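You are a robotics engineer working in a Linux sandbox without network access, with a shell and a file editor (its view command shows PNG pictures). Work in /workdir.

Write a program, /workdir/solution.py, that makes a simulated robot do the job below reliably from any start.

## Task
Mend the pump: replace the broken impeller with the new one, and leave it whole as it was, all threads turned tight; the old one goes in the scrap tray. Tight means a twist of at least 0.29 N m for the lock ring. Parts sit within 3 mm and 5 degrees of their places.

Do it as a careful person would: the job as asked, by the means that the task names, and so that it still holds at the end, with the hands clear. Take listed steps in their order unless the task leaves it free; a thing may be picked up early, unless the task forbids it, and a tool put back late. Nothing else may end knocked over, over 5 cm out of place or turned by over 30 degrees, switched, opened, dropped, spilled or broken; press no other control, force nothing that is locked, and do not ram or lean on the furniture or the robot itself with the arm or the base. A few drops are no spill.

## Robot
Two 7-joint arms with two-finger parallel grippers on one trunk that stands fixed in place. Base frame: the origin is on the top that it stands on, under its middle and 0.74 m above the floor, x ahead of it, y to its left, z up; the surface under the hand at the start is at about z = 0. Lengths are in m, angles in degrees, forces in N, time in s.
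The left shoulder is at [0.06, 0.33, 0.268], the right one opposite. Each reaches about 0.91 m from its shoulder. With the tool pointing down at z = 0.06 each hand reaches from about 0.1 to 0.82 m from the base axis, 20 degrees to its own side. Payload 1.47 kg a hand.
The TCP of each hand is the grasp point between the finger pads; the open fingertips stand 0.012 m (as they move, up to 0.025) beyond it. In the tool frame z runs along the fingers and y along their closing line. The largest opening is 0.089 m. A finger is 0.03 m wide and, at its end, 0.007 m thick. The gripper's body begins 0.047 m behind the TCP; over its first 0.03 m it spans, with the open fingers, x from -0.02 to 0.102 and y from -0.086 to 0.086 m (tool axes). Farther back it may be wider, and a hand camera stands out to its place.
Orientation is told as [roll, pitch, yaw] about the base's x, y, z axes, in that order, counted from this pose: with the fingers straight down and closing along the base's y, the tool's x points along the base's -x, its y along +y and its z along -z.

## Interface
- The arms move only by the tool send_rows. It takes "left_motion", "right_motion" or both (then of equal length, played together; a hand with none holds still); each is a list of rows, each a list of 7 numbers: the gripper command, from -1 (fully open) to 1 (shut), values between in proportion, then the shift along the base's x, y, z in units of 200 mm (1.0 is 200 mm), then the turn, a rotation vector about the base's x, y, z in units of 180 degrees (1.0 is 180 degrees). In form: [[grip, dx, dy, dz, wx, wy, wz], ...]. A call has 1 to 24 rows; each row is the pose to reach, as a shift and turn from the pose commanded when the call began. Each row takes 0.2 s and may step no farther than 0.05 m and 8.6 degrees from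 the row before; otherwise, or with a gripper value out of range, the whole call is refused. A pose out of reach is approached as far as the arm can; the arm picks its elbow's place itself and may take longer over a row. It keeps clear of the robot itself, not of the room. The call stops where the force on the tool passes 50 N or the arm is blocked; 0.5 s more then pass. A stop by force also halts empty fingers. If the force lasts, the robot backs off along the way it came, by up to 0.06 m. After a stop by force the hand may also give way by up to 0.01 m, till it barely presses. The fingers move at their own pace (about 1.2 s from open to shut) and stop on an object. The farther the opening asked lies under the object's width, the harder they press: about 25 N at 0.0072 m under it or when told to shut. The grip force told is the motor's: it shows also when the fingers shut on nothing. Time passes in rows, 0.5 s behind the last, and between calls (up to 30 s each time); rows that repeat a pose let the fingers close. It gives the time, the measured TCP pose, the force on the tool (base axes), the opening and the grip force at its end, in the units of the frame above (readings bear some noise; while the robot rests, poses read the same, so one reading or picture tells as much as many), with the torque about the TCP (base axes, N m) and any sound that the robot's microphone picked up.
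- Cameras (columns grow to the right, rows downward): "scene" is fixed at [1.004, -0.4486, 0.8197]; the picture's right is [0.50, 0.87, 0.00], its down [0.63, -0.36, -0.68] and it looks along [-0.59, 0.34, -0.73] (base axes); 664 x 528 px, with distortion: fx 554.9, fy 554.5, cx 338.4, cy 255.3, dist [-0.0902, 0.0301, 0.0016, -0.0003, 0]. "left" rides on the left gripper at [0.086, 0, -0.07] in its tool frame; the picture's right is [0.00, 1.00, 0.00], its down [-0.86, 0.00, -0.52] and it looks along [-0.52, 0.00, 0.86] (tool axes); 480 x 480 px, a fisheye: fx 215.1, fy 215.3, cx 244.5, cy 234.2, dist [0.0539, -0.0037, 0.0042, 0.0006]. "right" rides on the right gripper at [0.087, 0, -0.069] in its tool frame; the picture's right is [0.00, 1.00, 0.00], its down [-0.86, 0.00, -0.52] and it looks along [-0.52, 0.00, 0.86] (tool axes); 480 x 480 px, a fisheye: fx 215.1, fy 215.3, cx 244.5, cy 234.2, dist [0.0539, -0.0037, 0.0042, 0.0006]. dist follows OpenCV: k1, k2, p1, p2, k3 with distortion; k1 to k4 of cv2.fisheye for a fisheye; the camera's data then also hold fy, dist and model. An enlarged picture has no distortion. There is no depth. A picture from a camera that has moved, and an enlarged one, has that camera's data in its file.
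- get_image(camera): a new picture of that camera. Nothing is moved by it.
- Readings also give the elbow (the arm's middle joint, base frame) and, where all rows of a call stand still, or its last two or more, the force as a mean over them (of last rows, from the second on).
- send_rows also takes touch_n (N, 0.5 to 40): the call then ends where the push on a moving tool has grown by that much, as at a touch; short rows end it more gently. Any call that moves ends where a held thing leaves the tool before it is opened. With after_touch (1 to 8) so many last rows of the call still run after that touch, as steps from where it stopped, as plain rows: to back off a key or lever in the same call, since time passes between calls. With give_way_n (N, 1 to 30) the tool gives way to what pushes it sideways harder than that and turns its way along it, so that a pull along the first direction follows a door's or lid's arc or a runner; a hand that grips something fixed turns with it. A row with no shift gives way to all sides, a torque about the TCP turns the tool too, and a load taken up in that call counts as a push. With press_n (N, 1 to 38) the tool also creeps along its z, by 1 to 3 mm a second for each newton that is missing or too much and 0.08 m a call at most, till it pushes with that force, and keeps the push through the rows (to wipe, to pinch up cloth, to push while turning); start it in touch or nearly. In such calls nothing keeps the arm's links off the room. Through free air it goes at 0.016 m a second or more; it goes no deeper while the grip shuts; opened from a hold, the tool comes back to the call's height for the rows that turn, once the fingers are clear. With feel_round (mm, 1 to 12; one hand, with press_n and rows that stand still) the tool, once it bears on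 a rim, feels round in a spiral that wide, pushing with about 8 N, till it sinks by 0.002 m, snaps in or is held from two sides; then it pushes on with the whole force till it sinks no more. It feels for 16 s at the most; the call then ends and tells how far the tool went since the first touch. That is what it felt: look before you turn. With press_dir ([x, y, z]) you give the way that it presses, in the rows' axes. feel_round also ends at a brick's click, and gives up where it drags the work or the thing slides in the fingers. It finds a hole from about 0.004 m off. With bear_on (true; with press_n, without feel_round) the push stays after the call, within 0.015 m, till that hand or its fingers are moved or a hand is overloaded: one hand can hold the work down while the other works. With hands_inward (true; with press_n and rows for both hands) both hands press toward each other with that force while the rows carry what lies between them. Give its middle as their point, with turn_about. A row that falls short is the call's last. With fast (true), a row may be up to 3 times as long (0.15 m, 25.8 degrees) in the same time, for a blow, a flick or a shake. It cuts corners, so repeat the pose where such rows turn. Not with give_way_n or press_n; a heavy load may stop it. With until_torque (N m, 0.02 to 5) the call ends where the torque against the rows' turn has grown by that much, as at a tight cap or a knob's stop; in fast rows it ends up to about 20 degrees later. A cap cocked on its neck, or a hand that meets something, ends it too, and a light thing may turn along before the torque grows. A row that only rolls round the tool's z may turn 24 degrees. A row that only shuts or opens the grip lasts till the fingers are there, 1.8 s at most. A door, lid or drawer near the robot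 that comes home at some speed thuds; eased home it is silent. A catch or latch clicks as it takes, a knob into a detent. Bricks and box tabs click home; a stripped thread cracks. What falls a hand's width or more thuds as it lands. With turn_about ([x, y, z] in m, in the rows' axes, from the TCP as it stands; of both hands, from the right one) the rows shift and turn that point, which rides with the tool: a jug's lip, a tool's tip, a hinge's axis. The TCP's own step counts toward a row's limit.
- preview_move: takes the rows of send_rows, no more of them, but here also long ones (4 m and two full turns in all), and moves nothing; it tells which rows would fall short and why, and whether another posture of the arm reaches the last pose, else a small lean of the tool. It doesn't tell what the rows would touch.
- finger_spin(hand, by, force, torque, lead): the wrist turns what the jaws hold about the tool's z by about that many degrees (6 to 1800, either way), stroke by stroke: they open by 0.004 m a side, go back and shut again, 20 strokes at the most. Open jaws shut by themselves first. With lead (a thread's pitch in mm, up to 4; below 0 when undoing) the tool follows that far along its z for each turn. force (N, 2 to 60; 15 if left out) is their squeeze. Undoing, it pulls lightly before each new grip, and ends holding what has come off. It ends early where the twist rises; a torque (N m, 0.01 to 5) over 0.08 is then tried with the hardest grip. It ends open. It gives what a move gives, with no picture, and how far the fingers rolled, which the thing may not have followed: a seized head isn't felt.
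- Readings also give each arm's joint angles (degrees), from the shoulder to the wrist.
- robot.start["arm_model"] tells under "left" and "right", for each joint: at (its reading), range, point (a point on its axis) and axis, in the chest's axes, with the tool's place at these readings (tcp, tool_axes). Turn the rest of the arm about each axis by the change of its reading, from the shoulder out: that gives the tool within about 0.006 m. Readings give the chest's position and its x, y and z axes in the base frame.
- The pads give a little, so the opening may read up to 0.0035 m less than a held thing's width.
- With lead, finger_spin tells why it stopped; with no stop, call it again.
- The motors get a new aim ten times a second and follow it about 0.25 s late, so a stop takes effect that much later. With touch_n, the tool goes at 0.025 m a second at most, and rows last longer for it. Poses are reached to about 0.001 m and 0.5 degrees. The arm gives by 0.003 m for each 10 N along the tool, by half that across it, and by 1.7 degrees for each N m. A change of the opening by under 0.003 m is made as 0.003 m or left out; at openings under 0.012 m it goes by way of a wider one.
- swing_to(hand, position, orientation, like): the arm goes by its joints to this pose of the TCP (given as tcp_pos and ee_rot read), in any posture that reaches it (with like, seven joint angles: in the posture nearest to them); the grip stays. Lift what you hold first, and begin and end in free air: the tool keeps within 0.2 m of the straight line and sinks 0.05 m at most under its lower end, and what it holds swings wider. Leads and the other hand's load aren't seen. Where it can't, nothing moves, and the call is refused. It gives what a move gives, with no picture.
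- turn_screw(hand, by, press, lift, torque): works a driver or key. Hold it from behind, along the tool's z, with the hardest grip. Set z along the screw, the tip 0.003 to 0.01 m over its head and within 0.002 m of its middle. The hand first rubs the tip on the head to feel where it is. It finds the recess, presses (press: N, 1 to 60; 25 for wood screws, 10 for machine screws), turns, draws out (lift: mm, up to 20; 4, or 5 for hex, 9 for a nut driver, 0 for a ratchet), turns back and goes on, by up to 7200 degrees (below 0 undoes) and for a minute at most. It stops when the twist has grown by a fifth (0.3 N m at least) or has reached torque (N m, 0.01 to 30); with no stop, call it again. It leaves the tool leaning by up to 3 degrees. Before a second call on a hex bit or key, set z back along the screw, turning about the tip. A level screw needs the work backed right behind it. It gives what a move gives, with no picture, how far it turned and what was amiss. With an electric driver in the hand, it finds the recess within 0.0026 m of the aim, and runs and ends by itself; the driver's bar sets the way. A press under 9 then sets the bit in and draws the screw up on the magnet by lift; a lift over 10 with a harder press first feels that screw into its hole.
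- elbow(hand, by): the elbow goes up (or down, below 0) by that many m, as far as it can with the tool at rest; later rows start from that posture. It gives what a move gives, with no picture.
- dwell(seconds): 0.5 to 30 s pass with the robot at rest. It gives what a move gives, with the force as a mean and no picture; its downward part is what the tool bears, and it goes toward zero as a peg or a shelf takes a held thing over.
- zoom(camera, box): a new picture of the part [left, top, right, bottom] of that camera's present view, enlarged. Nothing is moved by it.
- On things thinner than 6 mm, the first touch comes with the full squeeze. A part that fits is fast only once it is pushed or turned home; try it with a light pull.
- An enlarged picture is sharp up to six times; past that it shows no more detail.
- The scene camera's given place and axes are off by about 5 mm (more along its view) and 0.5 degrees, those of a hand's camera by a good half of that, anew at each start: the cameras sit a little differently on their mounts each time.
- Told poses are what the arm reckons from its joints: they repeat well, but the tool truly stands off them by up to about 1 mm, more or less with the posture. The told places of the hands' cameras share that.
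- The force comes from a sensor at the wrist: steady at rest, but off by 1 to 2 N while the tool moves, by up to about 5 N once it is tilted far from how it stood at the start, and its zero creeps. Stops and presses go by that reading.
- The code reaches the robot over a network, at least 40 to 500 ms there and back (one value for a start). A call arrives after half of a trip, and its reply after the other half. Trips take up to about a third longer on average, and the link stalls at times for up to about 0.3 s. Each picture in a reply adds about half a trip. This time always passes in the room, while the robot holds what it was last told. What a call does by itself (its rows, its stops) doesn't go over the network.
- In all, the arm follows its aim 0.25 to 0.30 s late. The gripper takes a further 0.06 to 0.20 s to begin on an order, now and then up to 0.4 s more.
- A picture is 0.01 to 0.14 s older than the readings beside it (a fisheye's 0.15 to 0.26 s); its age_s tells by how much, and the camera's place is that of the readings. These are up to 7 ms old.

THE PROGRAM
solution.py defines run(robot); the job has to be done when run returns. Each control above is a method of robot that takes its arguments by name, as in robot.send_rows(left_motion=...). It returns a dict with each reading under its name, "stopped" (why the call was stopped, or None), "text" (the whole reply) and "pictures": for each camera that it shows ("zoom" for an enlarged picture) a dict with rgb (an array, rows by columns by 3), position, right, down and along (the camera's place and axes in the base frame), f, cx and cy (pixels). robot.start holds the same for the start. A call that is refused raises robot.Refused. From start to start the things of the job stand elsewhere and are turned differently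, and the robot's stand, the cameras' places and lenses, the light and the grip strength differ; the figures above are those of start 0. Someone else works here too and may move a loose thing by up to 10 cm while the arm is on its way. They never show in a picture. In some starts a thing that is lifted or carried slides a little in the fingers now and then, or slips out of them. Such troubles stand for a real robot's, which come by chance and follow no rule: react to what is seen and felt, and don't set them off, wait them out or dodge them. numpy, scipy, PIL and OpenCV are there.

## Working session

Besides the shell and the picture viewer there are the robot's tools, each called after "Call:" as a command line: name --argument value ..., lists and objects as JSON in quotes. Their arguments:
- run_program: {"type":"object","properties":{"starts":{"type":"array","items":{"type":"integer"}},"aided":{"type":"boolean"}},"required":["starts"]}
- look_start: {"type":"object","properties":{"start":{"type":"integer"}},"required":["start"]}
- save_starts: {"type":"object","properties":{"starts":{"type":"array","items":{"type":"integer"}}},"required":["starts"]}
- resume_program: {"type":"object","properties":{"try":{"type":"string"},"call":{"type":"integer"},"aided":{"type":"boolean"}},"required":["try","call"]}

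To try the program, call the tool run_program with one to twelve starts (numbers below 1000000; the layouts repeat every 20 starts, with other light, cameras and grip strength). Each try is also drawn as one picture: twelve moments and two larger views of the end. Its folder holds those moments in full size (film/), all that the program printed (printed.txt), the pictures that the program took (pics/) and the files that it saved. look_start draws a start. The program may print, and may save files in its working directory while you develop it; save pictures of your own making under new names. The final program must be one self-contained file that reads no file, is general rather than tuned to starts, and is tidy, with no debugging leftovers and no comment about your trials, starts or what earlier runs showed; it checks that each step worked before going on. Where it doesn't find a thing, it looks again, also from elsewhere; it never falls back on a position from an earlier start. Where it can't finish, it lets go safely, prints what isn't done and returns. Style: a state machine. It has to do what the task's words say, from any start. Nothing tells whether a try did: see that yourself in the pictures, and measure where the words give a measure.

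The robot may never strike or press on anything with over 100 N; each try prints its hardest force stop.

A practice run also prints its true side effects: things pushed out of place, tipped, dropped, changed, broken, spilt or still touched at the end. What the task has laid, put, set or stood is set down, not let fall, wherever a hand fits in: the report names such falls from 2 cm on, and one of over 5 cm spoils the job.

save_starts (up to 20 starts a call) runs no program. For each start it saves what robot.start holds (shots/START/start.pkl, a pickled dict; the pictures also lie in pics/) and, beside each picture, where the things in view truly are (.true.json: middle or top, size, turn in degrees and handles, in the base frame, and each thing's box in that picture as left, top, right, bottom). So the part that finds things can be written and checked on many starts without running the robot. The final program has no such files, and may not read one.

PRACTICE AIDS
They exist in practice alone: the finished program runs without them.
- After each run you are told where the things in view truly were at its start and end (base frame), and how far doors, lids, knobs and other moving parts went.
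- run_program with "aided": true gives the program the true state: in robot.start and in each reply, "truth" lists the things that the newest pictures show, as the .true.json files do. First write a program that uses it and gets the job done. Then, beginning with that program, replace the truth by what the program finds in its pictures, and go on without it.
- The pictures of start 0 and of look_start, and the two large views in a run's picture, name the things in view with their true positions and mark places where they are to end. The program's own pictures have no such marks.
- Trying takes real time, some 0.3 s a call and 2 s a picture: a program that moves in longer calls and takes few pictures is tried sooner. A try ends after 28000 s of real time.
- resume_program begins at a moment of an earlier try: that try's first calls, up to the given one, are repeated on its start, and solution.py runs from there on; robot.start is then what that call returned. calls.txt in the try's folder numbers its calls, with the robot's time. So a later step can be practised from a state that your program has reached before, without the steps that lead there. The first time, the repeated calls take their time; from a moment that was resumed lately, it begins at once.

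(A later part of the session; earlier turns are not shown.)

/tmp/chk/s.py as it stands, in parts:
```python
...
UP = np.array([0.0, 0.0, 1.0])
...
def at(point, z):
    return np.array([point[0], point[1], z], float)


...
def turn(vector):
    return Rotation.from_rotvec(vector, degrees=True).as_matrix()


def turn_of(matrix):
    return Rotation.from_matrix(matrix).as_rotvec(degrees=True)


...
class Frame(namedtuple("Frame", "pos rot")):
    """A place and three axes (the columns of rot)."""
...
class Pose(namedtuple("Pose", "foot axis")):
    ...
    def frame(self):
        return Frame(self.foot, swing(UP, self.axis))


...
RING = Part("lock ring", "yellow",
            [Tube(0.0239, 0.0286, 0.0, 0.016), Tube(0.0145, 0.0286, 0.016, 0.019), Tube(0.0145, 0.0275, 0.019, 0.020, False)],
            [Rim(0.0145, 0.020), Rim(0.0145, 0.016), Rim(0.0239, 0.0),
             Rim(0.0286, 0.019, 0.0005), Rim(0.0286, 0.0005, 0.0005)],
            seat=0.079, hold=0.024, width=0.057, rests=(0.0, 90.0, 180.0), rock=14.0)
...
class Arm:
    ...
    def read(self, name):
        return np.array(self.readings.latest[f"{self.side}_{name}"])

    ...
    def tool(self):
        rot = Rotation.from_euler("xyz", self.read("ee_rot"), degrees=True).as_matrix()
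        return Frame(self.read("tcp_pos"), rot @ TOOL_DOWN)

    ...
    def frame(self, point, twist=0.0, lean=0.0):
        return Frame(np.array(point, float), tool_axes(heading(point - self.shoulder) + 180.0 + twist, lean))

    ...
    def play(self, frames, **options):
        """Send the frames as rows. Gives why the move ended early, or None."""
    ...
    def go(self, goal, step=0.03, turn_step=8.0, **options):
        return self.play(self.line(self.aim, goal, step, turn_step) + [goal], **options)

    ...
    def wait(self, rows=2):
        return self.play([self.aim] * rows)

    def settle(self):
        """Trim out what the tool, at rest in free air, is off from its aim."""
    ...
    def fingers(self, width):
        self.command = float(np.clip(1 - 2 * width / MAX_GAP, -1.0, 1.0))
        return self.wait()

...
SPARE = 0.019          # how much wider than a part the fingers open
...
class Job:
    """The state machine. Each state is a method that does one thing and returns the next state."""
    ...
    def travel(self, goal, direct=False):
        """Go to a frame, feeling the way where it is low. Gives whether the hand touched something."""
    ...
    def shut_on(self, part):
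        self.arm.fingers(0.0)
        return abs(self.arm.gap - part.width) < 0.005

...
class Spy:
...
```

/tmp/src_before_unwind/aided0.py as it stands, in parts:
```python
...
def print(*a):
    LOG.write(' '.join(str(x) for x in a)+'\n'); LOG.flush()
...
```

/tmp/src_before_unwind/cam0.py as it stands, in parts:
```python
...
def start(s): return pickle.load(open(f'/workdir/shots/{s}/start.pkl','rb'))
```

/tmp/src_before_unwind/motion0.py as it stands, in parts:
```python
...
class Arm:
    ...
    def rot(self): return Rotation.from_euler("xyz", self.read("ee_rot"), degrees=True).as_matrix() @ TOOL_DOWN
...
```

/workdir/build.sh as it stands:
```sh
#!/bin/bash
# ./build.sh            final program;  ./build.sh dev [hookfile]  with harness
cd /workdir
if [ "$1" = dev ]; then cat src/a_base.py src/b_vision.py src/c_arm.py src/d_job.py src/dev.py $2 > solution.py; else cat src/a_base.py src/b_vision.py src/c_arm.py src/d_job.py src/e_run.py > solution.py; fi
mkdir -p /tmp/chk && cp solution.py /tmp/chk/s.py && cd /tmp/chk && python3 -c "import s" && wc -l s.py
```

Call:
resume_program --try "035_start22" --call 60 --aided true

```text
start 22: the program ran to its end; ended at 585 s after 572 calls; force stops 0; side effects: none; picture: runs/038_start22/film.png
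truly, at the start (base frame, m): new impeller middle [0.153, -0.068, 0.035], turned 30.0 degrees; pump cover middle [0.275, 0.05, 0.108], turned -90.0 degrees; lock ring middle [0.275, 0.05, 0.089], turned -90.0 degrees; broken impeller middle [0.275, 0.05, 0.075], turned -90.0 degrees; pump scrap top [0.275, 0.32, 0.004], turned -90.0 degrees; leaflet middle [0.607, 0.079, 0.133], turned -101.0 degrees; scrap tray middle [0.275, 0.32, 0.015], turned -90.0 degrees
truly, at the end (base frame, m): new impeller middle [0.153, -0.068, 0.035], turned 30.0 degrees; pump cover middle [0.275, 0.05, 0.108], turned -90.0 degrees; lock ring middle [0.275, 0.05, 0.089], turned -102.0 degrees; pump scrap top [0.275, 0.32, 0.004], turned -90.0 degrees; impeller holder middle [0.147, -0.135, 0.009], turned -119.0 degrees; scrap tray middle [0.275, 0.32, 0.015], turned -90.0 degrees; leaflet middle [0.607, 0.079, 0.133], turned -101.0 degrees
0.16, 0.08, 0.1, 0.11, 0.09] [-84.0]
fwd 3 140.5 [0.15, 0.08, 0.07, 0.05, 0.05] [-84.0]
fwd 4 140.2 [0.16, 0.11, 0.14, 0.04, 0.11] [-85.0]
fwd 5 139.7 [0.21, 0.12, 0.09, 0.12, 0.1] [-85.0]
fwd 6 139.1 [0.22, 0.14, 0.19, 0.1, 0.05] [-86.0]
fwd 7 138.7 [0.06, 0.13, 0.03, -0.02, 0.15] [-86.0]
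fwd 8 138.1 [0.16, 0.09, 0.17, 0.14, 0.06] [-87.0]
fwd 9 137.7 [0.15, 0.13, 0.1, -0.01, 0.12] [-87.0]
fwd 10 137.1 [0.19, 0.18, 0.13, 0.13, 0.18] [-88.0]
fwd 11 136.8 [0.21, 0.12, 0.13, 0.08, 0.05] [-88.0]
fwd 12 135.9 [0.22, 0.02, -0.01, 0.03, -0.04] [-89.0]
fwd 13 135.7 [0.16, 0.15, 0.16, 0.08, 0.14] [-89.0]
fwd 14 135.2 [0.22, 0.27, 0.21, 0.16, 0.23] [-89.0]
fwd 15 134.8 [0.26, 0.22, 0.18, 0.17, 0.17] [-90.0]
fwd 16 134.1 [0.23, 0.18, 0.14, 0.12, 0.22] [-90.0]
fwd 17 133.8 [0.15, 0.26, 0.18, 0.1, 0.21] [-91.0]
fwd 18 133.1 [0.28, 0.22, 0.11, 0.12, 0.27] [-91.0]
fwd 19 132.9 [0.17, 0.26, 0.13, 0.31, 0.1] [-91.0]
fwd 20 132.1 [0.4, 0.19, 0.21, 0.35, 0.3] [-92.0]
fwd 21 131.7 [0.08, -0.14, -0.07, -0.12, 0.23] [-93.0]
fwd 22 131.1 [0.21, 0.31, 0.25, 0.25, 0.3] [-93.0]
fwd 23 130.7 [0.27, -0.12, -0.13, -0.16, -0.24] [-94.0]
fwd 24 130.1 [0.34, -0.21, -0.21, 0.3, -0.22] [-95.0]
fwd 25 129.7 [0.32, 0.32, -0.21, -0.2, 0.29] [-95.0]
fwd 26 129.1 [0.35, -0.17, -0.2, 0.3, 0.3] [-96.0]
fwd 27 128.7 [-0.2, -0.22, -0.19, -0.19, 0.32] [-96.0]
fwd 28 128.1 [0.38, 0.34, -0.16, 0.36, 0.36] [-97.0]
fwd 29 127.8 [-0.17, -0.18, -0.18, -0.19, -0.12] [-97.0]
fwd 30 127.0 [0.44, 0.42, 0.38, 0.38, 0.39] [-98.0]
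fwd 31 126.7 [0.39, -0.13, -0.07, -0.1, -0.01] [-98.0]
fwd 32 126.5 [0.47, 0.38, -0.14, -0.08, 0.44] [-98.0]
fwd 33 126.0 [0.53, -0.1, 0.5, -0.06, -0.05] [-98.0]
fwd 34 125.4 [0.01, -0.02, -0.05, 0.0, 0.51] [-99.0]
fwd 35 125.0 [0.03, 0.57, 0.51, 0.5, 0.53] [-99.0]
fwd 36 124.6 [0.08, 0.58, 0.52, 0.05, 0.05] [-99.0]
fwd 37 124.2 [0.56, -0.01, 0.6, -0.03, 0.52] [-100.0]
fwd 38 123.4 [0.21, 0.23, 0.63, 0.65, 0.59] [-100.0]
fwd 39 123.3 [0.18, 0.63, 0.08, 0.12, 0.09] [-100.0]
fwd 40 122.7 [0.19, 0.6, 0.16, 0.6, 0.57] [-101.0]
fwd 41 122.0 [0.26, 0.24, 0.22, 0.15, 0.2] [-101.0]
fwd 42 121.8 [0.6, 0.6, 0.59, 0.16, 0.15] [-101.0]
fwd 43 121.1 [0.29, 0.21, 0.65, 0.62, 0.61] [-101.0]
fwd 44 121.0 [0.65, 0.65, 0.18, 0.2, 0.61] [-102.0]
fwd 45 120.3 [0.29, 0.29, 0.54, 0.22, 0.22] [-102.0]
fwd 46 119.5 [0.27, 0.26, 0.65, 0.64, 0.6] [-102.0]
fwd 47 119.2 [0.13, 0.11, 0.61, 0.6, 0.57] [-102.0]
fwd 48 118.9 [0.15, 0.14, 0.19, 0.57, 0.11] [-102.0]
fwd 49 118.2 [0.21, 0.15, 0.18, 0.65, 0.58] [-102.0]
```

```bash
cd /workdir && head -36 runs/038_start22/printed.txt
```

```text
idle [0.02, -0.04, 0.0]
shut [0.12, -0.06, 0.03] [-0.7, 0.6, 2.6]
back 0 127.5 -0.26 [-0.04, 0.01, -0.17, 0.08, 0.01] [-90.0]
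back 1 128.0 -0.15 [-0.2, -0.14, -0.13, -0.13, -0.16] [-89.0]
back 2 128.3 -0.2 [-0.17, -0.14, -0.14, -0.13, -0.15] [-89.0]
back 3 128.8 -0.18 [-0.21, -0.14, -0.15, -0.07, -0.11] [-89.0]
back 4 129.2 -0.15 [-0.22, -0.21, -0.2, -0.18, -0.08] [-89.0]
back 5 129.8 -0.28 [-0.23, -0.12, -0.18, -0.15, -0.04] [-89.0]
back 6 130.4 -0.21 [-0.15, -0.15, -0.1, -0.14, -0.04] [-88.0]
back 7 130.7 -0.16 [-0.26, -0.08, -0.08, -0.06, -0.07] [-88.0]
back 8 131.4 -0.18 [-0.07, -0.14, -0.12, -0.07, -0.07] [-88.0]
back 9 131.9 -0.21 [-0.23, -0.14, -0.12, -0.1, -0.05] [-88.0]
back 10 132.3 -0.24 [-0.23, -0.17, -0.11, -0.08, -0.15] [-87.0]
back 11 132.8 -0.21 [-0.19, -0.19, -0.12, -0.12, -0.08] [-87.0]
back 12 133.4 -0.1 [-0.13, -0.1, -0.06, -0.03, -0.04] [-87.0]
back 13 134.0 -0.17 [-0.11, -0.16, -0.05, -0.04, -0.07] [-87.0]
back 14 134.5 -0.17 [-0.15, -0.14, -0.11, -0.1, -0.08] [-87.0]
back 15 135.0 -0.18 [-0.16, -0.11, -0.11, -0.08, -0.05] [-87.0]
back 16 135.4 -0.2 [-0.17, -0.07, -0.11, -0.1, -0.02] [-87.0]
back 17 136.0 -0.12 [-0.13, -0.1, -0.1, -0.05, -0.05] [-86.0]
back 18 136.4 -0.18 [-0.16, -0.19, -0.08, -0.11, -0.05] [-86.0]
back 19 136.9 -0.21 [-0.21, -0.17, -0.12, -0.12, -0.09] [-86.0]
back 20 137.6 -0.21 [-0.1, -0.16, -0.07, -0.07, -0.05] [-86.0]
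back 21 138.1 -0.18 [-0.11, -0.09, -0.05, -0.04, -0.04] [-86.0]
back 22 138.5 -0.07 [-0.06, -0.08, -0.1, -0.05, -0.01] [-85.0]
back 23 139.0 -0.18 [-0.17, -0.06, -0.05, -0.13, -0.08] [-85.0]
back 24 139.6 -0.11 [-0.11, 0.0, -0.04, -0.11, -0.08] [-85.0]
back 25 140.0 -0.1 [-0.14, -0.01, -0.11, -0.07, -0.01] [-84.0]
back 26 140.4 -0.09 [-0.15, -0.03, -0.11, 0.01, -0.04] [-84.0]
back 27 141.2 -0.14 [-0.05, -0.07, -0.01, -0.02, 0.01] [-83.0]
back 28 141.8 -0.03 [-0.04, -0.02, -0.01, 0.04, 0.01] [-83.0]
back 29 142.3 -0.07 [-0.08, -0.06, -0.04, -0.06, -0.03] [-82.0]
fwd 0 142.1 [0.12, 0.1, 0.12, 0.06, 0.02] [-83.0]
fwd 1 141.6 [0.13, 0.12, 0.04, 0.11, 0.04] [-83.0]
fwd 2 141.1 [0.16, 0.08, 0.1, 0.11, 0.09] [-84.0]
fwd 3 140.5 [0.15, 0.08, 0.07, 0.05, 0.05] [-84.0]
```

```bash
cd /workdir && cat > /tmp/hook_t.py <<'E'


def run(robot):
    robot.start['arm_model']={'left':{'point':[[.06,.33,0]]},'right':{'point':[[.06,-.33,0]]}}
    robot.start['pictures']={c: robot.get_image(camera=c)['pictures'][c] for c in ('left','right','scene')}
    job = J[0] = Job(Spy(robot))
    job.state='x'
    arm = job.arm = job.main
    p = np.array([0.2745,0.0497,0.0])
    arm.fingers(RING.width+SPARE)
    job.travel(arm.frame(at(p,0.1035), 60)); arm.settle()
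    print('idle', arm.read('wrist_torque').tolist())
    job.shut_on(RING)
    print('shut', arm.read('wrist_torque').tolist(), arm.read('wrist_force').tolist())
    def yaw():
        x = robot.get_image(camera='left')
        return [t['yaw'] for t in x['truth'] if t['name']=='lock ring']
    def tz():
        out=[]
        for _ in range(4):
            arm.wait(1); out.append(float(arm.read('wrist_torque')[2]))
        return out
    def sweep(n, s, name, stop=9):
        for i in range(n):
            arm.play([Frame(arm.aim.pos, turn(s*UP) @ arm.aim.rot)]*2)
            lag = turn_of(arm.tool.rot @ arm.aim.rot.T)[2]
            t=[float(arm.read('wrist_torque')[2])]+tz()
            print(name, i, arm.read('ee_rot')[2], f'lag {lag:.1f}', t, f'{np.mean(t):.2f}', yaw(), arm.read('wrist_force').tolist(), arm.read('wrist_torque')[:2].tolist())
            if np.mean(t)>stop: break
    sweep(30, 1.0, 'back')
    sweep(50, -1.0, 'fwd', .55)
    sweep(35, 1.0, 'back')
    arm.fingers(RING.width+SPARE)
E
./build.sh dev /tmp/hook_t.py
```

```text
1696 s.py
```

Call:
resume_program --try "035_start22" --call 530 --aided true

```text
start 22: the program ran to its end; ended at 1256 s after 704 calls; force stops 0; side effects: none; picture: runs/039_start22/film.png
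truly, at the start (base frame, m): new impeller middle [0.153, -0.068, 0.035], turned 30.0 degrees; pump cover middle [0.275, 0.05, 0.108], turned -90.0 degrees; lock ring middle [0.275, 0.05, 0.089], turned -90.0 degrees; broken impeller middle [0.275, 0.05, 0.075], turned -90.0 degrees; pump scrap top [0.275, 0.32, 0.004], turned -90.0 degrees; leaflet middle [0.607, 0.079, 0.133], turned -101.0 degrees; scrap tray middle [0.275, 0.32, 0.015], turned -90.0 degrees
truly, at the end (base frame, m): pump cover middle [0.274, 0.05, 0.108], turned -85.0 degrees; lock ring middle [0.275, 0.05, 0.089], turned 7.0 degrees; broken impeller middle [0.274, 0.318, 0.02], turned 127.0 degrees; pump scrap top [0.275, 0.32, 0.004], turned -90.0 degrees; impeller holder middle [0.147, -0.135, 0.009], turned -119.0 degrees; scrap tray middle [0.275, 0.32, 0.015], turned -90.0 degrees; leaflet middle [0.607, 0.079, 0.133], turned -101.0 degrees
5, 0.1] 0.03 [-11.0] [-2.9, 1.0, 0.0] [-0.49, 0.16]
back 11 -179.8 lag 0.1 [-0.12, 0.03, 0.43, 0.46, 0.48] 0.26 [-11.0] [-0.3, -0.3, 0.2] [0.69, -0.14]
back 12 -179.1 lag 0.1 [-0.08, 0.05, 0.13, 0.51, 0.47] 0.22 [-11.0] [-0.7, -0.4, 0.5] [0.73, -0.17]
back 13 -178.0 lag -0.2 [-0.02, -0.1, 0.07, 0.49, 0.51] 0.19 [-11.0] [-0.5, -0.3, -0.1] [0.72, -0.13]
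back 14 -177.1 lag -0.0 [0.13, 0.16, 0.05, 0.1, 0.11] 0.11 [-11.0] [-0.5, 2.4, 0.1] [-1.17, 0.12]
back 15 -176.5 lag -0.3 [-0.28, -0.3, -0.2, 0.14, -0.09] -0.15 [-11.0] [-2.2, 4.0, 0.0] [-1.17, 0.15]
back 16 -175.8 lag -0.5 [-0.45, -0.05, -0.09, -0.27, 0.03] -0.17 [-11.0] [-1.2, 2.0, 0.0] [0.01, -0.08]
back 17 -175.3 lag -1.0 [-0.32, -0.25, -0.37, -0.36, -0.17] -0.29 [-11.0] [-3.3, 1.6, 0.0] [-0.06, 0.02]
back 18 -174.4 lag -1.3 [-0.51, -0.58, -0.63, -0.42, -0.42] -0.51 [-11.0] [-3.6, 2.1, 0.0] [-1.07, -0.22]
back 19 -173.7 lag -1.4 [-0.77, -0.65, -0.62, -0.54, -0.44] -0.60 [-10.0] [-2.8, -1.1, -0.2] [0.68, 0.23]
back 20 -172.5 lag -1.3 [-0.8, -0.54, -0.49, -0.44, -0.57] -0.57 [-9.0] [-3.0, -0.8, -0.2] [-0.18, 0.11]
back 21 -171.1 lag -0.9 [-0.64, -0.55, -0.41, -0.47, -0.39] -0.49 [-8.0] [-0.4, 1.7, -0.2] [-0.86, -0.2]
back 22 -170.3 lag -1.0 [-0.38, -0.26, -0.31, -0.28, -0.29] -0.30 [-7.0] [-1.3, -2.2, 0.8] [0.68, 0.32]
back 23 -168.7 lag -0.5 [-0.41, -0.12, -0.17, -0.21, -0.19] -0.22 [-5.0] [-0.2, 1.7, 0.1] [-1.04, -0.24]
back 24 -167.8 lag -0.5 [-0.22, 0.04, 0.03, -0.17, -0.03] -0.07 [-3.0] [-0.1, -3.5, 0.2] [-0.71, -0.05]
back 25 -166.6 lag -0.0 [-0.07, -0.13, -0.1, -0.06, 0.06] -0.06 [-2.0] [0.0, 1.9, 0.3] [-0.85, -0.17]
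back 26 -165.7 lag -0.0 [-0.13, 0.0, -0.08, -0.1, 0.05] -0.05 [-1.0] [-1.0, 3.1, 0.1] [-0.74, -0.21]
back 27 -164.6 lag -0.1 [0.06, -0.03, -0.05, -0.05, -0.06] -0.03 [0.0] [-1.7, 0.4, 0.0] [0.12, -0.02]
back 28 -163.6 lag -0.0 [-0.01, 0.0, 0.04, 0.05, 0.05] 0.03 [1.0] [-0.7, 1.5, -0.2] [-0.14, -0.21]
back 29 -162.6 lag -0.0 [0.03, -0.06, -0.04, 0.05, 0.04] 0.00 [2.0] [2.9, -2.0, -0.5] [-0.12, 0.1]
back 30 -161.6 lag -0.0 [0.04, 0.05, -0.05, -0.04, -0.03] -0.01 [3.0] [2.0, -2.4, 0.2] [0.05, 0.28]
back 31 -160.6 lag -0.0 [0.05, -0.04, -0.06, 0.05, 0.05] 0.01 [4.0] [3.2, -1.6, -0.5] [-0.16, 0.16]
back 32 -159.6 lag -0.0 [-0.02, -0.05, 0.04, 0.02, 0.01] -0.00 [5.0] [3.9, -2.9, -1.3] [-0.06, 0.36]
back 33 -158.4 lag 0.2 [0.04, -0.05, -0.05, 0.04, 0.05] 0.01 [6.0] [0.9, -3.9, 0.1] [-0.17, 0.16]
back 34 -157.7 lag -0.1 [-0.03, 0.02, 0.0, -0.01, 0.02] 0.00 [7.0] [-1.7, 2.3, -0.1] [-0.19, -0.28]
```

```bash
cd /workdir && cat runs/039_start22/printed.txt
```

```text
idle [0.0, -0.05, 0.0]
shut [0.97, -0.08, 0.13] [-0.7, -1.8, 0.7]
back 0 -171.5 lag -0.2 [-0.32, -0.19, -0.04, -0.05, -0.04] -0.13 [-6.0] [-1.0, 1.5, -0.6] [-1.03, -0.08]
back 1 -170.4 lag -0.1 [-0.13, 0.01, -0.18, -0.01, -0.16] -0.09 [-5.0] [-0.7, -2.0, -0.6] [-0.03, 0.04]
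back 2 -169.5 lag -0.1 [-0.21, -0.06, -0.03, 0.17, -0.13] -0.05 [-4.0] [-1.8, -4.1, -0.8] [-0.01, 0.08]
back 3 -168.7 lag -0.0 [0.22, -0.13, -0.05, -0.08, -0.09] -0.03 [-4.0] [-3.0, -1.0, -0.7] [-0.91, 0.0]
back 4 -167.8 lag -0.2 [0.08, 0.07, -0.14, -0.1, 0.07] -0.00 [-3.0] [-4.7, -0.2, 1.6] [0.08, -0.17]
back 5 -166.6 lag -0.1 [0.0, 0.09, 0.03, 0.08, -0.07] 0.03 [-2.0] [-5.1, -1.2, 2.0] [0.6, 0.02]
back 6 -165.6 lag -0.0 [-0.02, 0.01, -0.04, -0.02, 0.02] -0.01 [-1.0] [1.9, -3.0, -1.4] [-0.15, 0.25]
back 7 -164.6 lag -0.0 [-0.03, 0.0, 0.03, 0.04, 0.04] 0.02 [0.0] [1.9, -1.3, -0.9] [-0.09, 0.0]
back 8 -163.6 lag -0.0 [0.04, 0.04, 0.02, -0.02, -0.05] 0.01 [1.0] [-2.8, 1.1, -0.7] [0.11, -0.24]
back 9 -162.6 lag -0.0 [-0.03, 0.04, 0.03, 0.05, 0.05] 0.03 [2.0] [-1.8, -2.1, -0.7] [-0.18, -0.14]
back 10 -161.6 lag -0.1 [-0.05, -0.03, 0.04, -0.06, -0.05] -0.03 [3.0] [-1.1, -5.2, -0.6] [0.21, 0.27]
back 11 -160.7 lag -0.1 [0.02, -0.03, -0.04, 0.05, -0.05] -0.01 [4.0] [-4.9, -1.5, -0.5] [0.11, -0.15]
back 12 -159.7 lag -0.1 [-0.05, -0.02, -0.03, -0.01, 0.05] -0.01 [5.0] [0.6, -5.3, -0.6] [0.09, 0.28]
back 13 -158.8 lag -0.2 [0.05, -0.05, -0.05, 0.04, -0.05] -0.01 [6.0] [-4.4, -2.1, -0.3] [0.15, -0.03]
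back 14 -157.8 lag -0.2 [-0.06, -0.05, -0.03, 0.02, 0.05] -0.01 [7.0] [-0.3, -3.4, -0.7] [-0.08, 0.11]
back 15 -156.5 lag 0.1 [-0.04, -0.04, 0.01, -0.03, 0.05] -0.01 [8.0] [0.5, -3.7, -0.3] [-0.25, 0.14]
back 16 -155.5 lag 0.1 [-0.03, 0.03, 0.03, -0.05, -0.03] -0.01 [9.0] [-4.4, -1.7, -0.2] [0.03, 0.02]
back 17 -154.6 lag -0.0 [0.05, -0.02, -0.05, 0.05, 0.05] 0.02 [10.0] [0.6, -5.1, -1.1] [-0.18, 0.23]
back 18 -153.6 lag -0.0 [-0.05, -0.05, 0.06, -0.04, 0.04] -0.01 [11.0] [0.8, -5.9, -1.3] [0.04, 0.29]
back 19 -152.6 lag -0.0 [-0.04, -0.03, 0.05, -0.05, 0.05] -0.00 [12.0] [-0.1, -3.7, -0.6] [-0.21, 0.07]
back 20 -151.6 lag -0.0 [-0.01, 0.0, -0.05, -0.04, -0.05] -0.03 [13.0] [-1.7, -4.5, -0.5] [0.09, 0.4]
back 21 -150.6 lag -0.0 [-0.03, 0.03, 0.02, -0.03, 0.04] 0.01 [14.0] [-1.4, -2.6, -0.2] [-0.08, 0.05]
back 22 -149.6 lag -0.1 [-0.05, -0.05, -0.04, 0.05, -0.04] -0.03 [15.0] [-5.8, -0.9, 0.8] [0.02, -0.24]
back 23 -148.6 lag -0.0 [-0.02, 0.0, -0.05, 0.05, -0.04] -0.01 [16.0] [-4.4, -1.6, -0.4] [0.02, 0.02]
back 24 -147.6 lag -0.0 [0.05, 0.04, -0.04, -0.05, 0.04] 0.01 [17.0] [0.6, -5.8, -1.5] [-0.09, 0.25]
back 25 -146.6 lag -0.0 [-0.05, 0.02, 0.01, -0.02, -0.04] -0.02 [18.0] [-0.2, -5.5, -0.9] [0.08, 0.32]
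back 26 -145.6 lag -0.0 [-0.01, -0.04, 0.05, -0.03, 0.05] 0.00 [19.0] [0.9, -5.5, -1.5] [-0.15, 0.26]
back 27 -144.6 lag -0.0 [-0.02, 0.05, -0.03, 0.06, -0.04] 0.00 [20.0] [-3.6, -3.5, -0.8] [0.07, 0.12]
back 28 -143.6 lag -0.0 [-0.03, 0.05, -0.05, 0.03, 0.03] 0.01 [21.0] [1.5, -6.8, -2.6] [0.01, 0.49]
back 29 -142.7 lag -0.0 [-0.05, 0.04, -0.02, 0.04, -0.06] -0.01 [22.0] [-6.1, -0.9, 0.4] [-0.05, -0.18]
fwd 0 -143.6 lag -0.0 [0.05, 0.05, -0.04, 0.04, 0.01] 0.02 [21.0] [0.6, -6.8, -1.8] [0.09, 0.49]
fwd 1 -144.3 lag 0.3 [0.04, -0.05, 0.05, 0.01, 0.01] 0.01 [20.0] [-5.7, 1.3, 1.8] [-0.36, -0.36]
fwd 2 -145.6 lag -0.0 [0.04, -0.05, -0.01, -0.02, -0.03] -0.01 [19.0] [-6.4, 0.8, 2.0] [-0.15, -0.32]
fwd 3 -146.5 lag 0.1 [0.04, -0.06, 0.04, -0.05, 0.04] 0.00 [18.0] [-0.3, -4.2, -0.6] [-0.13, 0.38]
fwd 4 -147.6 lag -0.0 [-0.05, 0.04, 0.05, -0.04, 0.05] 0.01 [17.0] [-1.9, -2.3, -0.6] [-0.21, 0.15]
fwd 5 -148.5 lag -0.0 [0.05, 0.04, -0.02, 0.04, -0.06] 0.01 [16.0] [-2.6, -4.6, -0.5] [0.19, 0.27]
fwd 6 -149.5 lag 0.1 [-0.01, 0.03, -0.04, 0.05, -0.05] -0.00 [15.0] [-2.0, -4.8, -0.4] [0.14, 0.44]
fwd 7 -150.4 lag 0.1 [0.04, -0.03, 0.05, -0.02, 0.04] 0.02 [14.0] [0.1, -4.0, -0.6] [-0.24, 0.17]
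fwd 8 -151.5 lag 0.1 [-0.05, -0.05, 0.04, -0.06, -0.04] -0.03 [13.0] [-5.3, -1.0, 0.4] [-0.03, -0.04]
fwd 9 -152.7 lag -0.1 [-0.04, 0.0, 0.01, -0.06, 0.04] -0.01 [12.0] [-0.3, -3.1, -0.6] [-0.31, 0.07]
fwd 10 -153.7 lag 0.4 [0.02, -0.04, -0.04, 0.05, 0.04] 0.01 [11.0] [-4.1, -1.1, -0.4] [-0.15, -0.32]
fwd 11 -154.3 lag 0.3 [-0.05, -0.05, 0.03, -0.05, 0.03] -0.02 [11.0] [-4.3, -0.1, -0.6] [-0.26, -0.29]
fwd 12 -155.3 lag 0.4 [0.04, 0.04, -0.01, 0.05, -0.02] 0.02 [10.0] [-1.5, -4.2, -0.4] [-0.07, 0.39]
fwd 13 -156.5 lag 0.1 [-0.06, -0.04, 0.0, 0.01, -0.05] -0.03 [8.0] [-4.5, -2.7, -0.4] [0.22, 0.09]
fwd 14 -157.6 lag -0.0 [0.03, 0.04, 0.05, -0.04, 0.05] 0.03 [7.0] [-2.6, -1.1, -0.6] [-0.39, -0.16]
fwd 15 -158.6 lag 0.1 [-0.01, -0.01, -0.04, -0.05, -0.01] -0.02 [6.0] [-1.8, -4.6, -0.5] [-0.03, 0.34]
fwd 16 -159.6 lag -0.0 [0.0, 0.04, 0.02, -0.03, -0.04] -0.00 [5.0] [-5.4, -2.6, -0.2] [0.03, 0.02]
fwd 17 -160.6 lag -0.0 [-0.02, -0.02, -0.03, 0.0, 0.04] -0.01 [4.0] [-4.8, -1.8, -0.4] [-0.2, 0.23]
fwd 18 -161.4 lag 0.2 [0.03, -0.05, -0.02, 0.05, -0.04] -0.01 [3.0] [-4.1, -2.5, -0.4] [-0.09, 0.1]
fwd 19 -162.5 lag 0.1 [0.05, 0.05, -0.05, 0.05, 0.03] 0.03 [2.0] [-6.7, 1.2, 0.6] [-0.27, -0.31]
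fwd 20 -163.5 lag 0.1 [0.01, 0.03, 0.05, -0.03, -0.03] 0.01 [1.0] [-5.2, -1.3, -0.4] [-0.1, 0.15]
fwd 21 -164.6 lag -0.0 [0.03, 0.0, -0.05, -0.05, -0.04] -0.02 [0.0] [-4.3, -2.6, -0.2] [-0.09, 0.17]
fwd 22 -165.7 lag -0.1 [0.06, -0.11, 0.01, -0.1, 0.02] -0.02 [-1.0] [-1.3, -3.3, -1.7] [-0.67, 0.19]
fwd 23 -166.6 lag 0.1 [-0.12, 0.0, -0.14, -0.08, 0.05] -0.06 [-2.0] [-4.9, 1.2, -0.5] [-1.0, -0.22]
fwd 24 -167.7 lag -0.1 [0.06, 0.09, -0.15, 0.07, -0.02] 0.01 [-3.0] [-2.8, -1.3, -0.3] [-0.99, 0.0]
fwd 25 -168.3 lag 0.4 [-0.1, -0.13, -0.01, -0.02, 0.13] -0.03 [-3.0] [-2.8, -0.5, -0.2] [-0.7, -0.31]
fwd 26 -169.4 lag 0.3 [0.04, 0.18, 0.05, 0.06, 0.17] 0.10 [-4.0] [-2.8, -1.4, 0.0] [-0.02, 0.02]
fwd 27 -170.5 lag 0.5 [0.21, 0.11, -0.14, -0.14, -0.14] -0.02 [-5.0] [-2.5, -3.5, -0.1] [-0.22, 0.05]
fwd 28 -171.4 lag 0.3 [0.17, 0.14, 0.14, -0.03, -0.01] 0.08 [-6.0] [-1.1, 2.4, -0.5] [-1.14, -0.04]
fwd 29 -172.4 lag 0.5 [0.4, 0.15, 0.14, -0.12, 0.0] 0.11 [-7.0] [-3.7, 2.2, -0.5] [-1.2, 0.0]
fwd 30 -173.1 lag 0.7 [0.34, 0.02, 0.1, 0.07, 0.05] 0.12 [-8.0] [-0.6, 2.4, -0.2] [-1.14, -0.02]
fwd 31 -174.3 lag 0.8 [0.3, 0.46, 0.42, 0.38, 0.39] 0.39 [-9.0] [-2.5, 3.2, -0.1] [-0.04, -0.05]
fwd 32 -175.0 lag 0.9 [0.46, 0.12, 0.34, 0.07, 0.22] 0.24 [-9.0] [-4.7, 2.6, 0.4] [-1.08, 0.14]
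fwd 33 -176.0 lag 1.0 [0.56, 0.27, 0.51, 0.49, 0.16] 0.40 [-10.0] [-3.1, 1.2, 0.0] [-0.17, 0.05]
fwd 34 -176.9 lag 1.1 [0.36, 0.31, 0.29, 0.27, 0.46] 0.34 [-10.0] [-1.2, -0.5, -0.3] [0.64, -0.21]
fwd 35 -177.7 lag 1.2 [0.65, 0.54, 0.5, 0.48, 0.38] 0.51 [-10.0] [-3.2, 1.5, 3.6] [0.48, -0.07]
fwd 36 -178.8 lag 1.5 [0.99, 0.69, 0.23, 0.23, 0.52] 0.53 [-11.0] [-0.7, 0.0, 0.3] [0.66, -0.24]
fwd 37 -179.9 lag 1.3 [0.73, 0.37, 0.25, 0.52, 0.51] 0.48 [-11.0] [-0.6, -0.2, 0.0] [0.67, -0.2]
fwd 38 179.2 lag 1.3 [0.78, 0.61, 0.53, 0.17, 0.17] 0.45 [-11.0] [-0.9, 0.1, -0.1] [-0.53, 0.05]
fwd 39 178.1 lag 1.4 [0.7, 0.19, 0.08, 0.09, 0.01] 0.21 [-11.0] [-2.5, 1.8, -0.1] [-0.54, 0.1]
fwd 40 177.0 lag 1.2 [0.31, 0.54, 0.43, 0.4, 0.02] 0.34 [-11.0] [-1.4, 0.6, -0.2] [-0.56, 0.08]
fwd 41 175.8 lag 1.1 [0.34, 0.15, 0.09, 0.37, 0.35] 0.26 [-11.0] [-0.6, 0.2, 0.3] [0.63, -0.27]
fwd 42 174.9 lag 1.0 [0.52, 0.1, 0.39, 0.36, 0.41] 0.36 [-11.0] [-0.1, 1.7, -0.1] [0.21, -0.16]
fwd 43 173.6 lag 1.0 [0.47, 0.51, 0.38, -0.04, -0.03] 0.26 [-11.0] [-1.0, 2.0, -0.2] [-1.01, 0.16]
fwd 44 172.8 lag 0.9 [0.15, 0.09, 0.36, 0.25, 0.26] 0.22 [-11.0] [-2.5, 1.6, -0.1] [0.7, -0.19]
fwd 45 171.7 lag 1.0 [0.58, 0.09, 0.34, 0.3, 0.28] 0.32 [-11.0] [-0.5, 1.9, -0.1] [0.23, -0.09]
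fwd 46 170.8 lag 0.9 [0.45, -0.04, -0.14, -0.1, -0.13] 0.01 [-11.0] [-2.0, 3.4, -0.2] [-0.98, 0.19]
fwd 47 169.5 lag 0.9 [0.33, -0.02, -0.11, -0.17, 0.24] 0.05 [-11.0] [0.3, 1.6, 0.1] [0.26, -0.16]
fwd 48 168.5 lag 0.7 [0.05, -0.03, -0.13, -0.18, 0.2] -0.02 [-11.0] [-0.8, 1.7, -0.2] [0.25, -0.11]
fwd 49 167.4 lag 0.6 [0.48, 0.32, 0.2, -0.24, -0.21] 0.11 [-11.0] [0.0, 1.9, -0.2] [-0.97, 0.13]
back 0 168.3 lag -0.7 [-0.49, -0.35, 0.1, -0.29, -0.27] -0.26 [-11.0] [-1.5, 0.8, -0.4] [-0.57, 0.12]
back 1 169.3 lag -0.9 [-0.15, -0.42, 0.03, -0.29, -0.22] -0.21 [-11.0] [-1.1, 1.9, -0.1] [-0.94, 0.15]
back 2 170.3 lag -0.8 [-0.19, -0.09, -0.31, 0.17, 0.12] -0.06 [-11.0] [-2.4, 1.4, 0.0] [0.78, -0.19]
back 3 171.4 lag -0.6 [-0.49, -0.32, -0.22, 0.21, 0.17] -0.13 [-11.0] [-1.6, 0.1, 0.0] [0.72, -0.18]
back 4 172.5 lag -0.7 [-0.5, -0.39, -0.21, -0.16, 0.27] -0.20 [-11.0] [-0.5, 1.1, -0.3] [0.31, -0.09]
back 5 173.6 lag -0.5 [-0.03, 0.08, 0.17, -0.13, -0.1] -0.00 [-11.0] [-1.4, 1.7, -0.1] [-0.93, 0.21]
back 6 174.7 lag -0.4 [-0.09, -0.27, -0.13, -0.08, 0.19] -0.08 [-11.0] [-1.1, -0.4, 0.4] [0.63, -0.19]
back 7 175.6 lag -0.5 [-0.18, 0.13, 0.19, -0.08, 0.21] 0.05 [-11.0] [-0.7, -0.9, 0.2] [0.75, -0.19]
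back 8 176.6 lag -0.4 [-0.22, 0.17, 0.19, 0.0, 0.3] 0.09 [-11.0] [-0.3, 1.5, 0.2] [-0.05, 0.0]
back 9 177.8 lag -0.5 [-0.24, 0.07, 0.2, 0.03, 0.06] 0.02 [-11.0] [-0.8, -0.1, 0.1] [-0.17, 0.04]
back 10 179.0 lag -0.2 [-0.2, -0.1, 0.31, 0.05, 0.1] 0.03 [-11.0] [-2.9, 1.0, 0.0] [-0.49, 0.16]
back 11 -179.8 lag 0.1 [-0.12, 0.03, 0.43, 0.46, 0.48] 0.26 [-11.0] [-0.3, -0.3, 0.2] [0.69, -0.14]
back 12 -179.1 lag 0.1 [-0.08, 0.05, 0.13, 0.51, 0.47] 0.22 [-11.0] [-0.7, -0.4, 0.5] [0.73, -0.17]
back 13 -178.0 lag -0.2 [-0.02, -0.1, 0.07, 0.49, 0.51] 0.19 [-11.0] [-0.5, -0.3, -0.1] [0.72, -0.13]
back 14 -177.1 lag -0.0 [0.13, 0.16, 0.05, 0.1, 0.11] 0.11 [-11.0] [-0.5, 2.4, 0.1] [-1.17, 0.12]
back 15 -176.5 lag -0.3 [-0.28, -0.3, -0.2, 0.14, -0.09] -0.15 [-11.0] [-2.2, 4.0, 0.0] [-1.17, 0.15]
back 16 -175.8 lag -0.5 [-0.45, -0.05, -0.09, -0.27, 0.03] -0.17 [-11.0] [-1.2, 2.0, 0.0] [0.01, -0.08]
back 17 -175.3 lag -1.0 [-0.32, -0.25, -0.37, -0.36, -0.17] -0.29 [-11.0] [-3.3, 1.6, 0.0] [-0.06, 0.02]
back 18 -174.4 lag -1.3 [-0.51, -0.58, -0.63, -0.42, -0.42] -0.51 [-11.0] [-3.6, 2.1, 0.0] [-1.07, -0.22]
back 19 -173.7 lag -1.4 [-0.77, -0.65, -0.62, -0.54, -0.44] -0.60 [-10.0] [-2.8, -1.1, -0.2] [0.68, 0.23]
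back 20 -172.5 lag -1.3 [-0.8, -0.54, -0.49, -0.44, -0.57] -0.57 [-9.0] [-3.0, -0.8, -0.2] [-0.18, 0.11]
back 21 -171.1 lag -0.9 [-0.64, -0.55, -0.41, -0.47, -0.39] -0.49 [-8.0] [-0.4, 1.7, -0.2] [-0.86, -0.2]
back 22 -170.3 lag -1.0 [-0.38, -0.26, -0.31, -0.28, -0.29] -0.30 [-7.0] [-1.3, -2.2, 0.8] [0.68, 0.32]
back 23 -168.7 lag -0.5 [-0.41, -0.12, -0.17, -0.21, -0.19] -0.22 [-5.0] [-0.2, 1.7, 0.1] [-1.04, -0.24]
back 24 -167.8 lag -0.5 [-0.22, 0.04, 0.03, -0.17, -0.03] -0.07 [-3.0] [-0.1, -3.5, 0.2] [-0.71, -0.05]
back 25 -166.6 lag -0.0 [-0.07, -0.13, -0.1, -0.06, 0.06] -0.06 [-2.0] [0.0, 1.9, 0.3] [-0.85, -0.17]
back 26 -165.7 lag -0.0 [-0.13, 0.0, -0.08, -0.1, 0.05] -0.05 [-1.0] [-1.0, 3.1, 0.1] [-0.74, -0.21]
back 27 -164.6 lag -0.1 [0.06, -0.03, -0.05, -0.05, -0.06] -0.03 [0.0] [-1.7, 0.4, 0.0] [0.12, -0.02]
back 28 -163.6 lag -0.0 [-0.01, 0.0, 0.04, 0.05, 0.05] 0.03 [1.0] [-0.7, 1.5, -0.2] [-0.14, -0.21]
back 29 -162.6 lag -0.0 [0.03, -0.06, -0.04, 0.05, 0.04] 0.00 [2.0] [2.9, -2.0, -0.5] [-0.12, 0.1]
back 30 -161.6 lag -0.0 [0.04, 0.05, -0.05, -0.04, -0.03] -0.01 [3.0] [2.0, -2.4, 0.2] [0.05, 0.28]
back 31 -160.6 lag -0.0 [0.05, -0.04, -0.06, 0.05, 0.05] 0.01 [4.0] [3.2, -1.6, -0.5] [-0.16, 0.16]
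back 32 -159.6 lag -0.0 [-0.02, -0.05, 0.04, 0.02, 0.01] -0.00 [5.0] [3.9, -2.9, -1.3] [-0.06, 0.36]
back 33 -158.4 lag 0.2 [0.04, -0.05, -0.05, 0.04, 0.05] 0.01 [6.0] [0.9, -3.9, 0.1] [-0.17, 0.16]
back 34 -157.7 lag -0.1 [-0.03, 0.02, 0.0, -0.01, 0.02] 0.00 [7.0] [-1.7, 2.3, -0.1] [-0.19, -0.28]
```

```bash
cd /workdir && cat > /tmp/hook_t.py <<'E'


def run(robot):
    robot.start['arm_model']={'left':{'point':[[.06,.33,0]]},'right':{'point':[[.06,-.33,0]]}}
    robot.start['pictures']={c: robot.get_image(camera=c)['pictures'][c] for c in ('left','right','scene')}
    job = J[0] = Job(Spy(robot))
    job.state='x'
    arm = job.arm = job.main
    p = np.array([0.2745,0.0497,0.0])
    arm.fingers(RING.width+SPARE)
    job.travel(arm.frame(at(p,0.1035), 60)); arm.settle()
    def yaw():
        x = robot.get_image(camera='left')
        return [t['yaw'] for t in x['truth'] if t['name']=='lock ring']
    print(yaw())
    for tq in (0.1, 0.2, 0.29, 0.35, 0.45, 0.45, 0.6):
        x = robot.finger_spin(hand='left', by=60, force=25, torque=tq, lead=2)
        print(tq, [l for l in x['text'].split('\n') if not l.startswith(('right','chest','left_joint','left_elbow'))], yaw())
E
./build.sh dev /tmp/hook_t.py
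```

```text
1681 s.py
```

Call:
resume_program --try "035_start22" --call 530 --aided true

```text
start 22: the program ran to its end; ended at 831 s after 27 calls; force stops 0; side effects: none; picture: runs/040_start22/film.png
truly, at the start (base frame, m): new impeller middle [0.153, -0.068, 0.035], turned 30.0 degrees; pump cover middle [0.275, 0.05, 0.108], turned -90.0 degrees; lock ring middle [0.275, 0.05, 0.089], turned -90.0 degrees; broken impeller middle [0.275, 0.05, 0.075], turned -90.0 degrees; pump scrap top [0.275, 0.32, 0.004], turned -90.0 degrees; leaflet middle [0.607, 0.079, 0.133], turned -101.0 degrees; scrap tray middle [0.275, 0.32, 0.015], turned -90.0 degrees
truly, at the end (base frame, m): pump cover middle [0.274, 0.05, 0.108], turned -85.0 degrees; lock ring middle [0.275, 0.05, 0.089], turned -14.0 degrees; broken impeller middle [0.274, 0.318, 0.02], turned 127.0 degrees; pump scrap top [0.275, 0.32, 0.004], turned -90.0 degrees; impeller holder middle [0.147, -0.135, 0.009], turned -119.0 degrees; scrap tray middle [0.275, 0.32, 0.015], turned -90.0 degrees; leaflet middle [0.607, 0.079, 0.133], turned -101.0 degrees
 force: [-0.32, 0.17, -0.58]', 'left_wrist_torque: [0.02, -0.04, 0.0]', 'left_finger_gap: 0.0704', 'left_finger_force: 0.1', 'fingers rolled: 0.0', 'strokes: 2', 'stopped: the twist at the wrist rose to the torque asked for'] [-9.0]
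0.2 ['t: 768.7', 'left_tcp_pos: [0.2744, 0.0498, 0.1027]', 'left_ee_rot: [0.2, 0.3, -174.6]', 'left_wrist_force: [-0.5, 0.0, -0.7]', 'left_mean force: [-0.26, 0.15, -0.65]', 'left_wrist_torque: [0.01, -0.07, -0.01]', 'left_finger_gap: 0.0704', 'left_finger_force: 0.1', 'fingers rolled: 0.0', 'strokes: 2', 'stopped: the twist at the wrist rose to the torque asked for'] [-11.0]
0.29 ['t: 781.2', 'left_tcp_pos: [0.2748, 0.0498, 0.1022]', 'left_ee_rot: [0.1, 0.4, -175.8]', 'left_wrist_force: [-0.4, 0.1, -0.7]', 'left_mean force: [-0.15, 0.1, -0.66]', 'left_wrist_torque: [-0.01, -0.06, 0.0]', 'left_finger_gap: 0.0704', 'left_finger_force: 0.1', 'fingers rolled: 0.0', 'strokes: 2', 'stopped: the twist at the wrist rose to the torque asked for'] [-12.0]
0.35 ['t: 793.8', 'left_tcp_pos: [0.2752, 0.05, 0.1013]', 'left_ee_rot: [0.1, 0.5, -177.0]', 'left_wrist_force: [-0.2, 0.1, -0.8]', 'left_mean force: [-0.02, 0.19, -0.66]', 'left_wrist_torque: [-0.01, -0.03, 0.0]', 'left_finger_gap: 0.0704', 'left_finger_force: 0.0', 'fingers rolled: 0.0', 'strokes: 2', 'stopped: the twist at the wrist rose to the torque asked for'] [-13.0]
0.45 ['t: 806.3', 'left_tcp_pos: [0.2755, 0.05, 0.1008]', 'left_ee_rot: [0.1, 0.6, -177.8]', 'left_wrist_force: [0.0, 0.3, -0.8]', 'left_mean force: [0.11, 0.35, -0.76]', 'left_wrist_torque: [-0.04, 0.01, 0.01]', 'left_finger_gap: 0.0704', 'left_finger_force: 0.0', 'fingers rolled: 0.0', 'strokes: 2', 'stopped: the twist at the wrist rose to the torque asked for'] [-14.0]
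0.45 ['t: 818.6', 'left_tcp_pos: [0.2762, 0.05, 0.1002]', 'left_ee_rot: [0.1, 0.8, -178.4]', 'left_wrist_force: [-0.3, 0.2, -0.4]', 'left_mean force: [-0.07, 0.25, -0.39]', 'left_wrist_torque: [-0.02, -0.04, -0.01]', 'left_finger_gap: 0.0704', 'left_finger_force: 0.0', 'fingers rolled: 0.0', 'strokes: 2', 'stopped: the twist at the wrist rose to the torque asked for'] [-14.0]
0.6 ['t: 831.2', 'left_tcp_pos: [0.2767, 0.0499, 0.0999]', 'left_ee_rot: [-0.1, 0.9, -178.8]', 'left_wrist_force: [-0.3, 0.4, -0.4]', 'left_mean force: [-0.21, 0.59, -0.34]', 'left_wrist_torque: [-0.05, -0.04, 0.0]', 'left_finger_gap: 0.0704', 'left_finger_force: 0.0', 'fingers rolled: 0.0', 'strokes: 2', 'stopped: the twist at the wrist rose to the torque asked for'] [-14.0]
```

```bash
cd /workdir && cat runs/040_start22/printed.txt
```

```text
[-7.0]
0.1 ['t: 756.2', 'left_tcp_pos: [0.2742, 0.0497, 0.1032]', 'left_ee_rot: [0.2, 0.1, -172.8]', 'left_wrist_force: [-0.4, -0.1, -0.6]', 'left_mean force: [-0.32, 0.17, -0.58]', 'left_wrist_torque: [0.02, -0.04, 0.0]', 'left_finger_gap: 0.0704', 'left_finger_force: 0.1', 'fingers rolled: 0.0', 'strokes: 2', 'stopped: the twist at the wrist rose to the torque asked for'] [-9.0]
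0.2 ['t: 768.7', 'left_tcp_pos: [0.2744, 0.0498, 0.1027]', 'left_ee_rot: [0.2, 0.3, -174.6]', 'left_wrist_force: [-0.5, 0.0, -0.7]', 'left_mean force: [-0.26, 0.15, -0.65]', 'left_wrist_torque: [0.01, -0.07, -0.01]', 'left_finger_gap: 0.0704', 'left_finger_force: 0.1', 'fingers rolled: 0.0', 'strokes: 2', 'stopped: the twist at the wrist rose to the torque asked for'] [-11.0]
0.29 ['t: 781.2', 'left_tcp_pos: [0.2748, 0.0498, 0.1022]', 'left_ee_rot: [0.1, 0.4, -175.8]', 'left_wrist_force: [-0.4, 0.1, -0.7]', 'left_mean force: [-0.15, 0.1, -0.66]', 'left_wrist_torque: [-0.01, -0.06, 0.0]', 'left_finger_gap: 0.0704', 'left_finger_force: 0.1', 'fingers rolled: 0.0', 'strokes: 2', 'stopped: the twist at the wrist rose to the torque asked for'] [-12.0]
0.35 ['t: 793.8', 'left_tcp_pos: [0.2752, 0.05, 0.1013]', 'left_ee_rot: [0.1, 0.5, -177.0]', 'left_wrist_force: [-0.2, 0.1, -0.8]', 'left_mean force: [-0.02, 0.19, -0.66]', 'left_wrist_torque: [-0.01, -0.03, 0.0]', 'left_finger_gap: 0.0704', 'left_finger_force: 0.0', 'fingers rolled: 0.0', 'strokes: 2', 'stopped: the twist at the wrist rose to the torque asked for'] [-13.0]
0.45 ['t: 806.3', 'left_tcp_pos: [0.2755, 0.05, 0.1008]', 'left_ee_rot: [0.1, 0.6, -177.8]', 'left_wrist_force: [0.0, 0.3, -0.8]', 'left_mean force: [0.11, 0.35, -0.76]', 'left_wrist_torque: [-0.04, 0.01, 0.01]', 'left_finger_gap: 0.0704', 'left_finger_force: 0.0', 'fingers rolled: 0.0', 'strokes: 2', 'stopped: the twist at the wrist rose to the torque asked for'] [-14.0]
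0.45 ['t: 818.6', 'left_tcp_pos: [0.2762, 0.05, 0.1002]', 'left_ee_rot: [0.1, 0.8, -178.4]', 'left_wrist_force: [-0.3, 0.2, -0.4]', 'left_mean force: [-0.07, 0.25, -0.39]', 'left_wrist_torque: [-0.02, -0.04, -0.01]', 'left_finger_gap: 0.0704', 'left_finger_force: 0.0', 'fingers rolled: 0.0', 'strokes: 2', 'stopped: the twist at the wrist rose to the torque asked for'] [-14.0]
0.6 ['t: 831.2', 'left_tcp_pos: [0.2767, 0.0499, 0.0999]', 'left_ee_rot: [-0.1, 0.9, -178.8]', 'left_wrist_force: [-0.3, 0.4, -0.4]', 'left_mean force: [-0.21, 0.59, -0.34]', 'left_wrist_torque: [-0.05, -0.04, 0.0]', 'left_finger_gap: 0.0704', 'left_finger_force: 0.0', 'fingers rolled: 0.0', 'strokes: 2', 'stopped: the twist at the wrist rose to the torque asked for'] [-14.0]
```

```bash
cd /workdir && cat > /tmp/hook_t.py <<'E'


def run(robot):
    robot.start['arm_model']={'left':{'point':[[.06,.33,0]]},'right':{'point':[[.06,-.33,0]]}}
    robot.start['pictures']={c: robot.get_image(camera=c)['pictures'][c] for c in ('left','right','scene')}
    job = J[0] = Job(Spy(robot))
    job.state='x'
    arm = job.arm = job.main
    p = np.array([0.2745,0.0497,0.0])
    arm.fingers(RING.width+SPARE)
    def yaw():
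        x = robot.get_image(camera='left')
        return [t['yaw'] for t in x['truth'] if t['name']=='lock ring']
    job.travel(arm.frame(at(p,0.1035), 60)); arm.settle()
    print(yaw())
    for tq in (0.35, 0.35, 0.5, 0.7, 0.9, 1.1, 1.3, 1.6, 2.0, 2.5, 3.0):
        x = arm.readings.latest = robot.finger_spin(hand='left', by=40, force=25, torque=tq, lead=2)
        print(tq, [l for l in x['text'].split('\n') if not l.startswith(('right','chest','left_joint','left_elbow','left_wrist','left_mean','left_finger'))], yaw())
        if 'crack' in x['text']: break
        arm.aim = arm.tool
        arm.fingers(RING.width+SPARE)
        arm.go(arm.frame(at(p,0.1035), 60)); arm.settle()
E
./build.sh dev /tmp/hook_t.py
```

```text
1685 s.py
```

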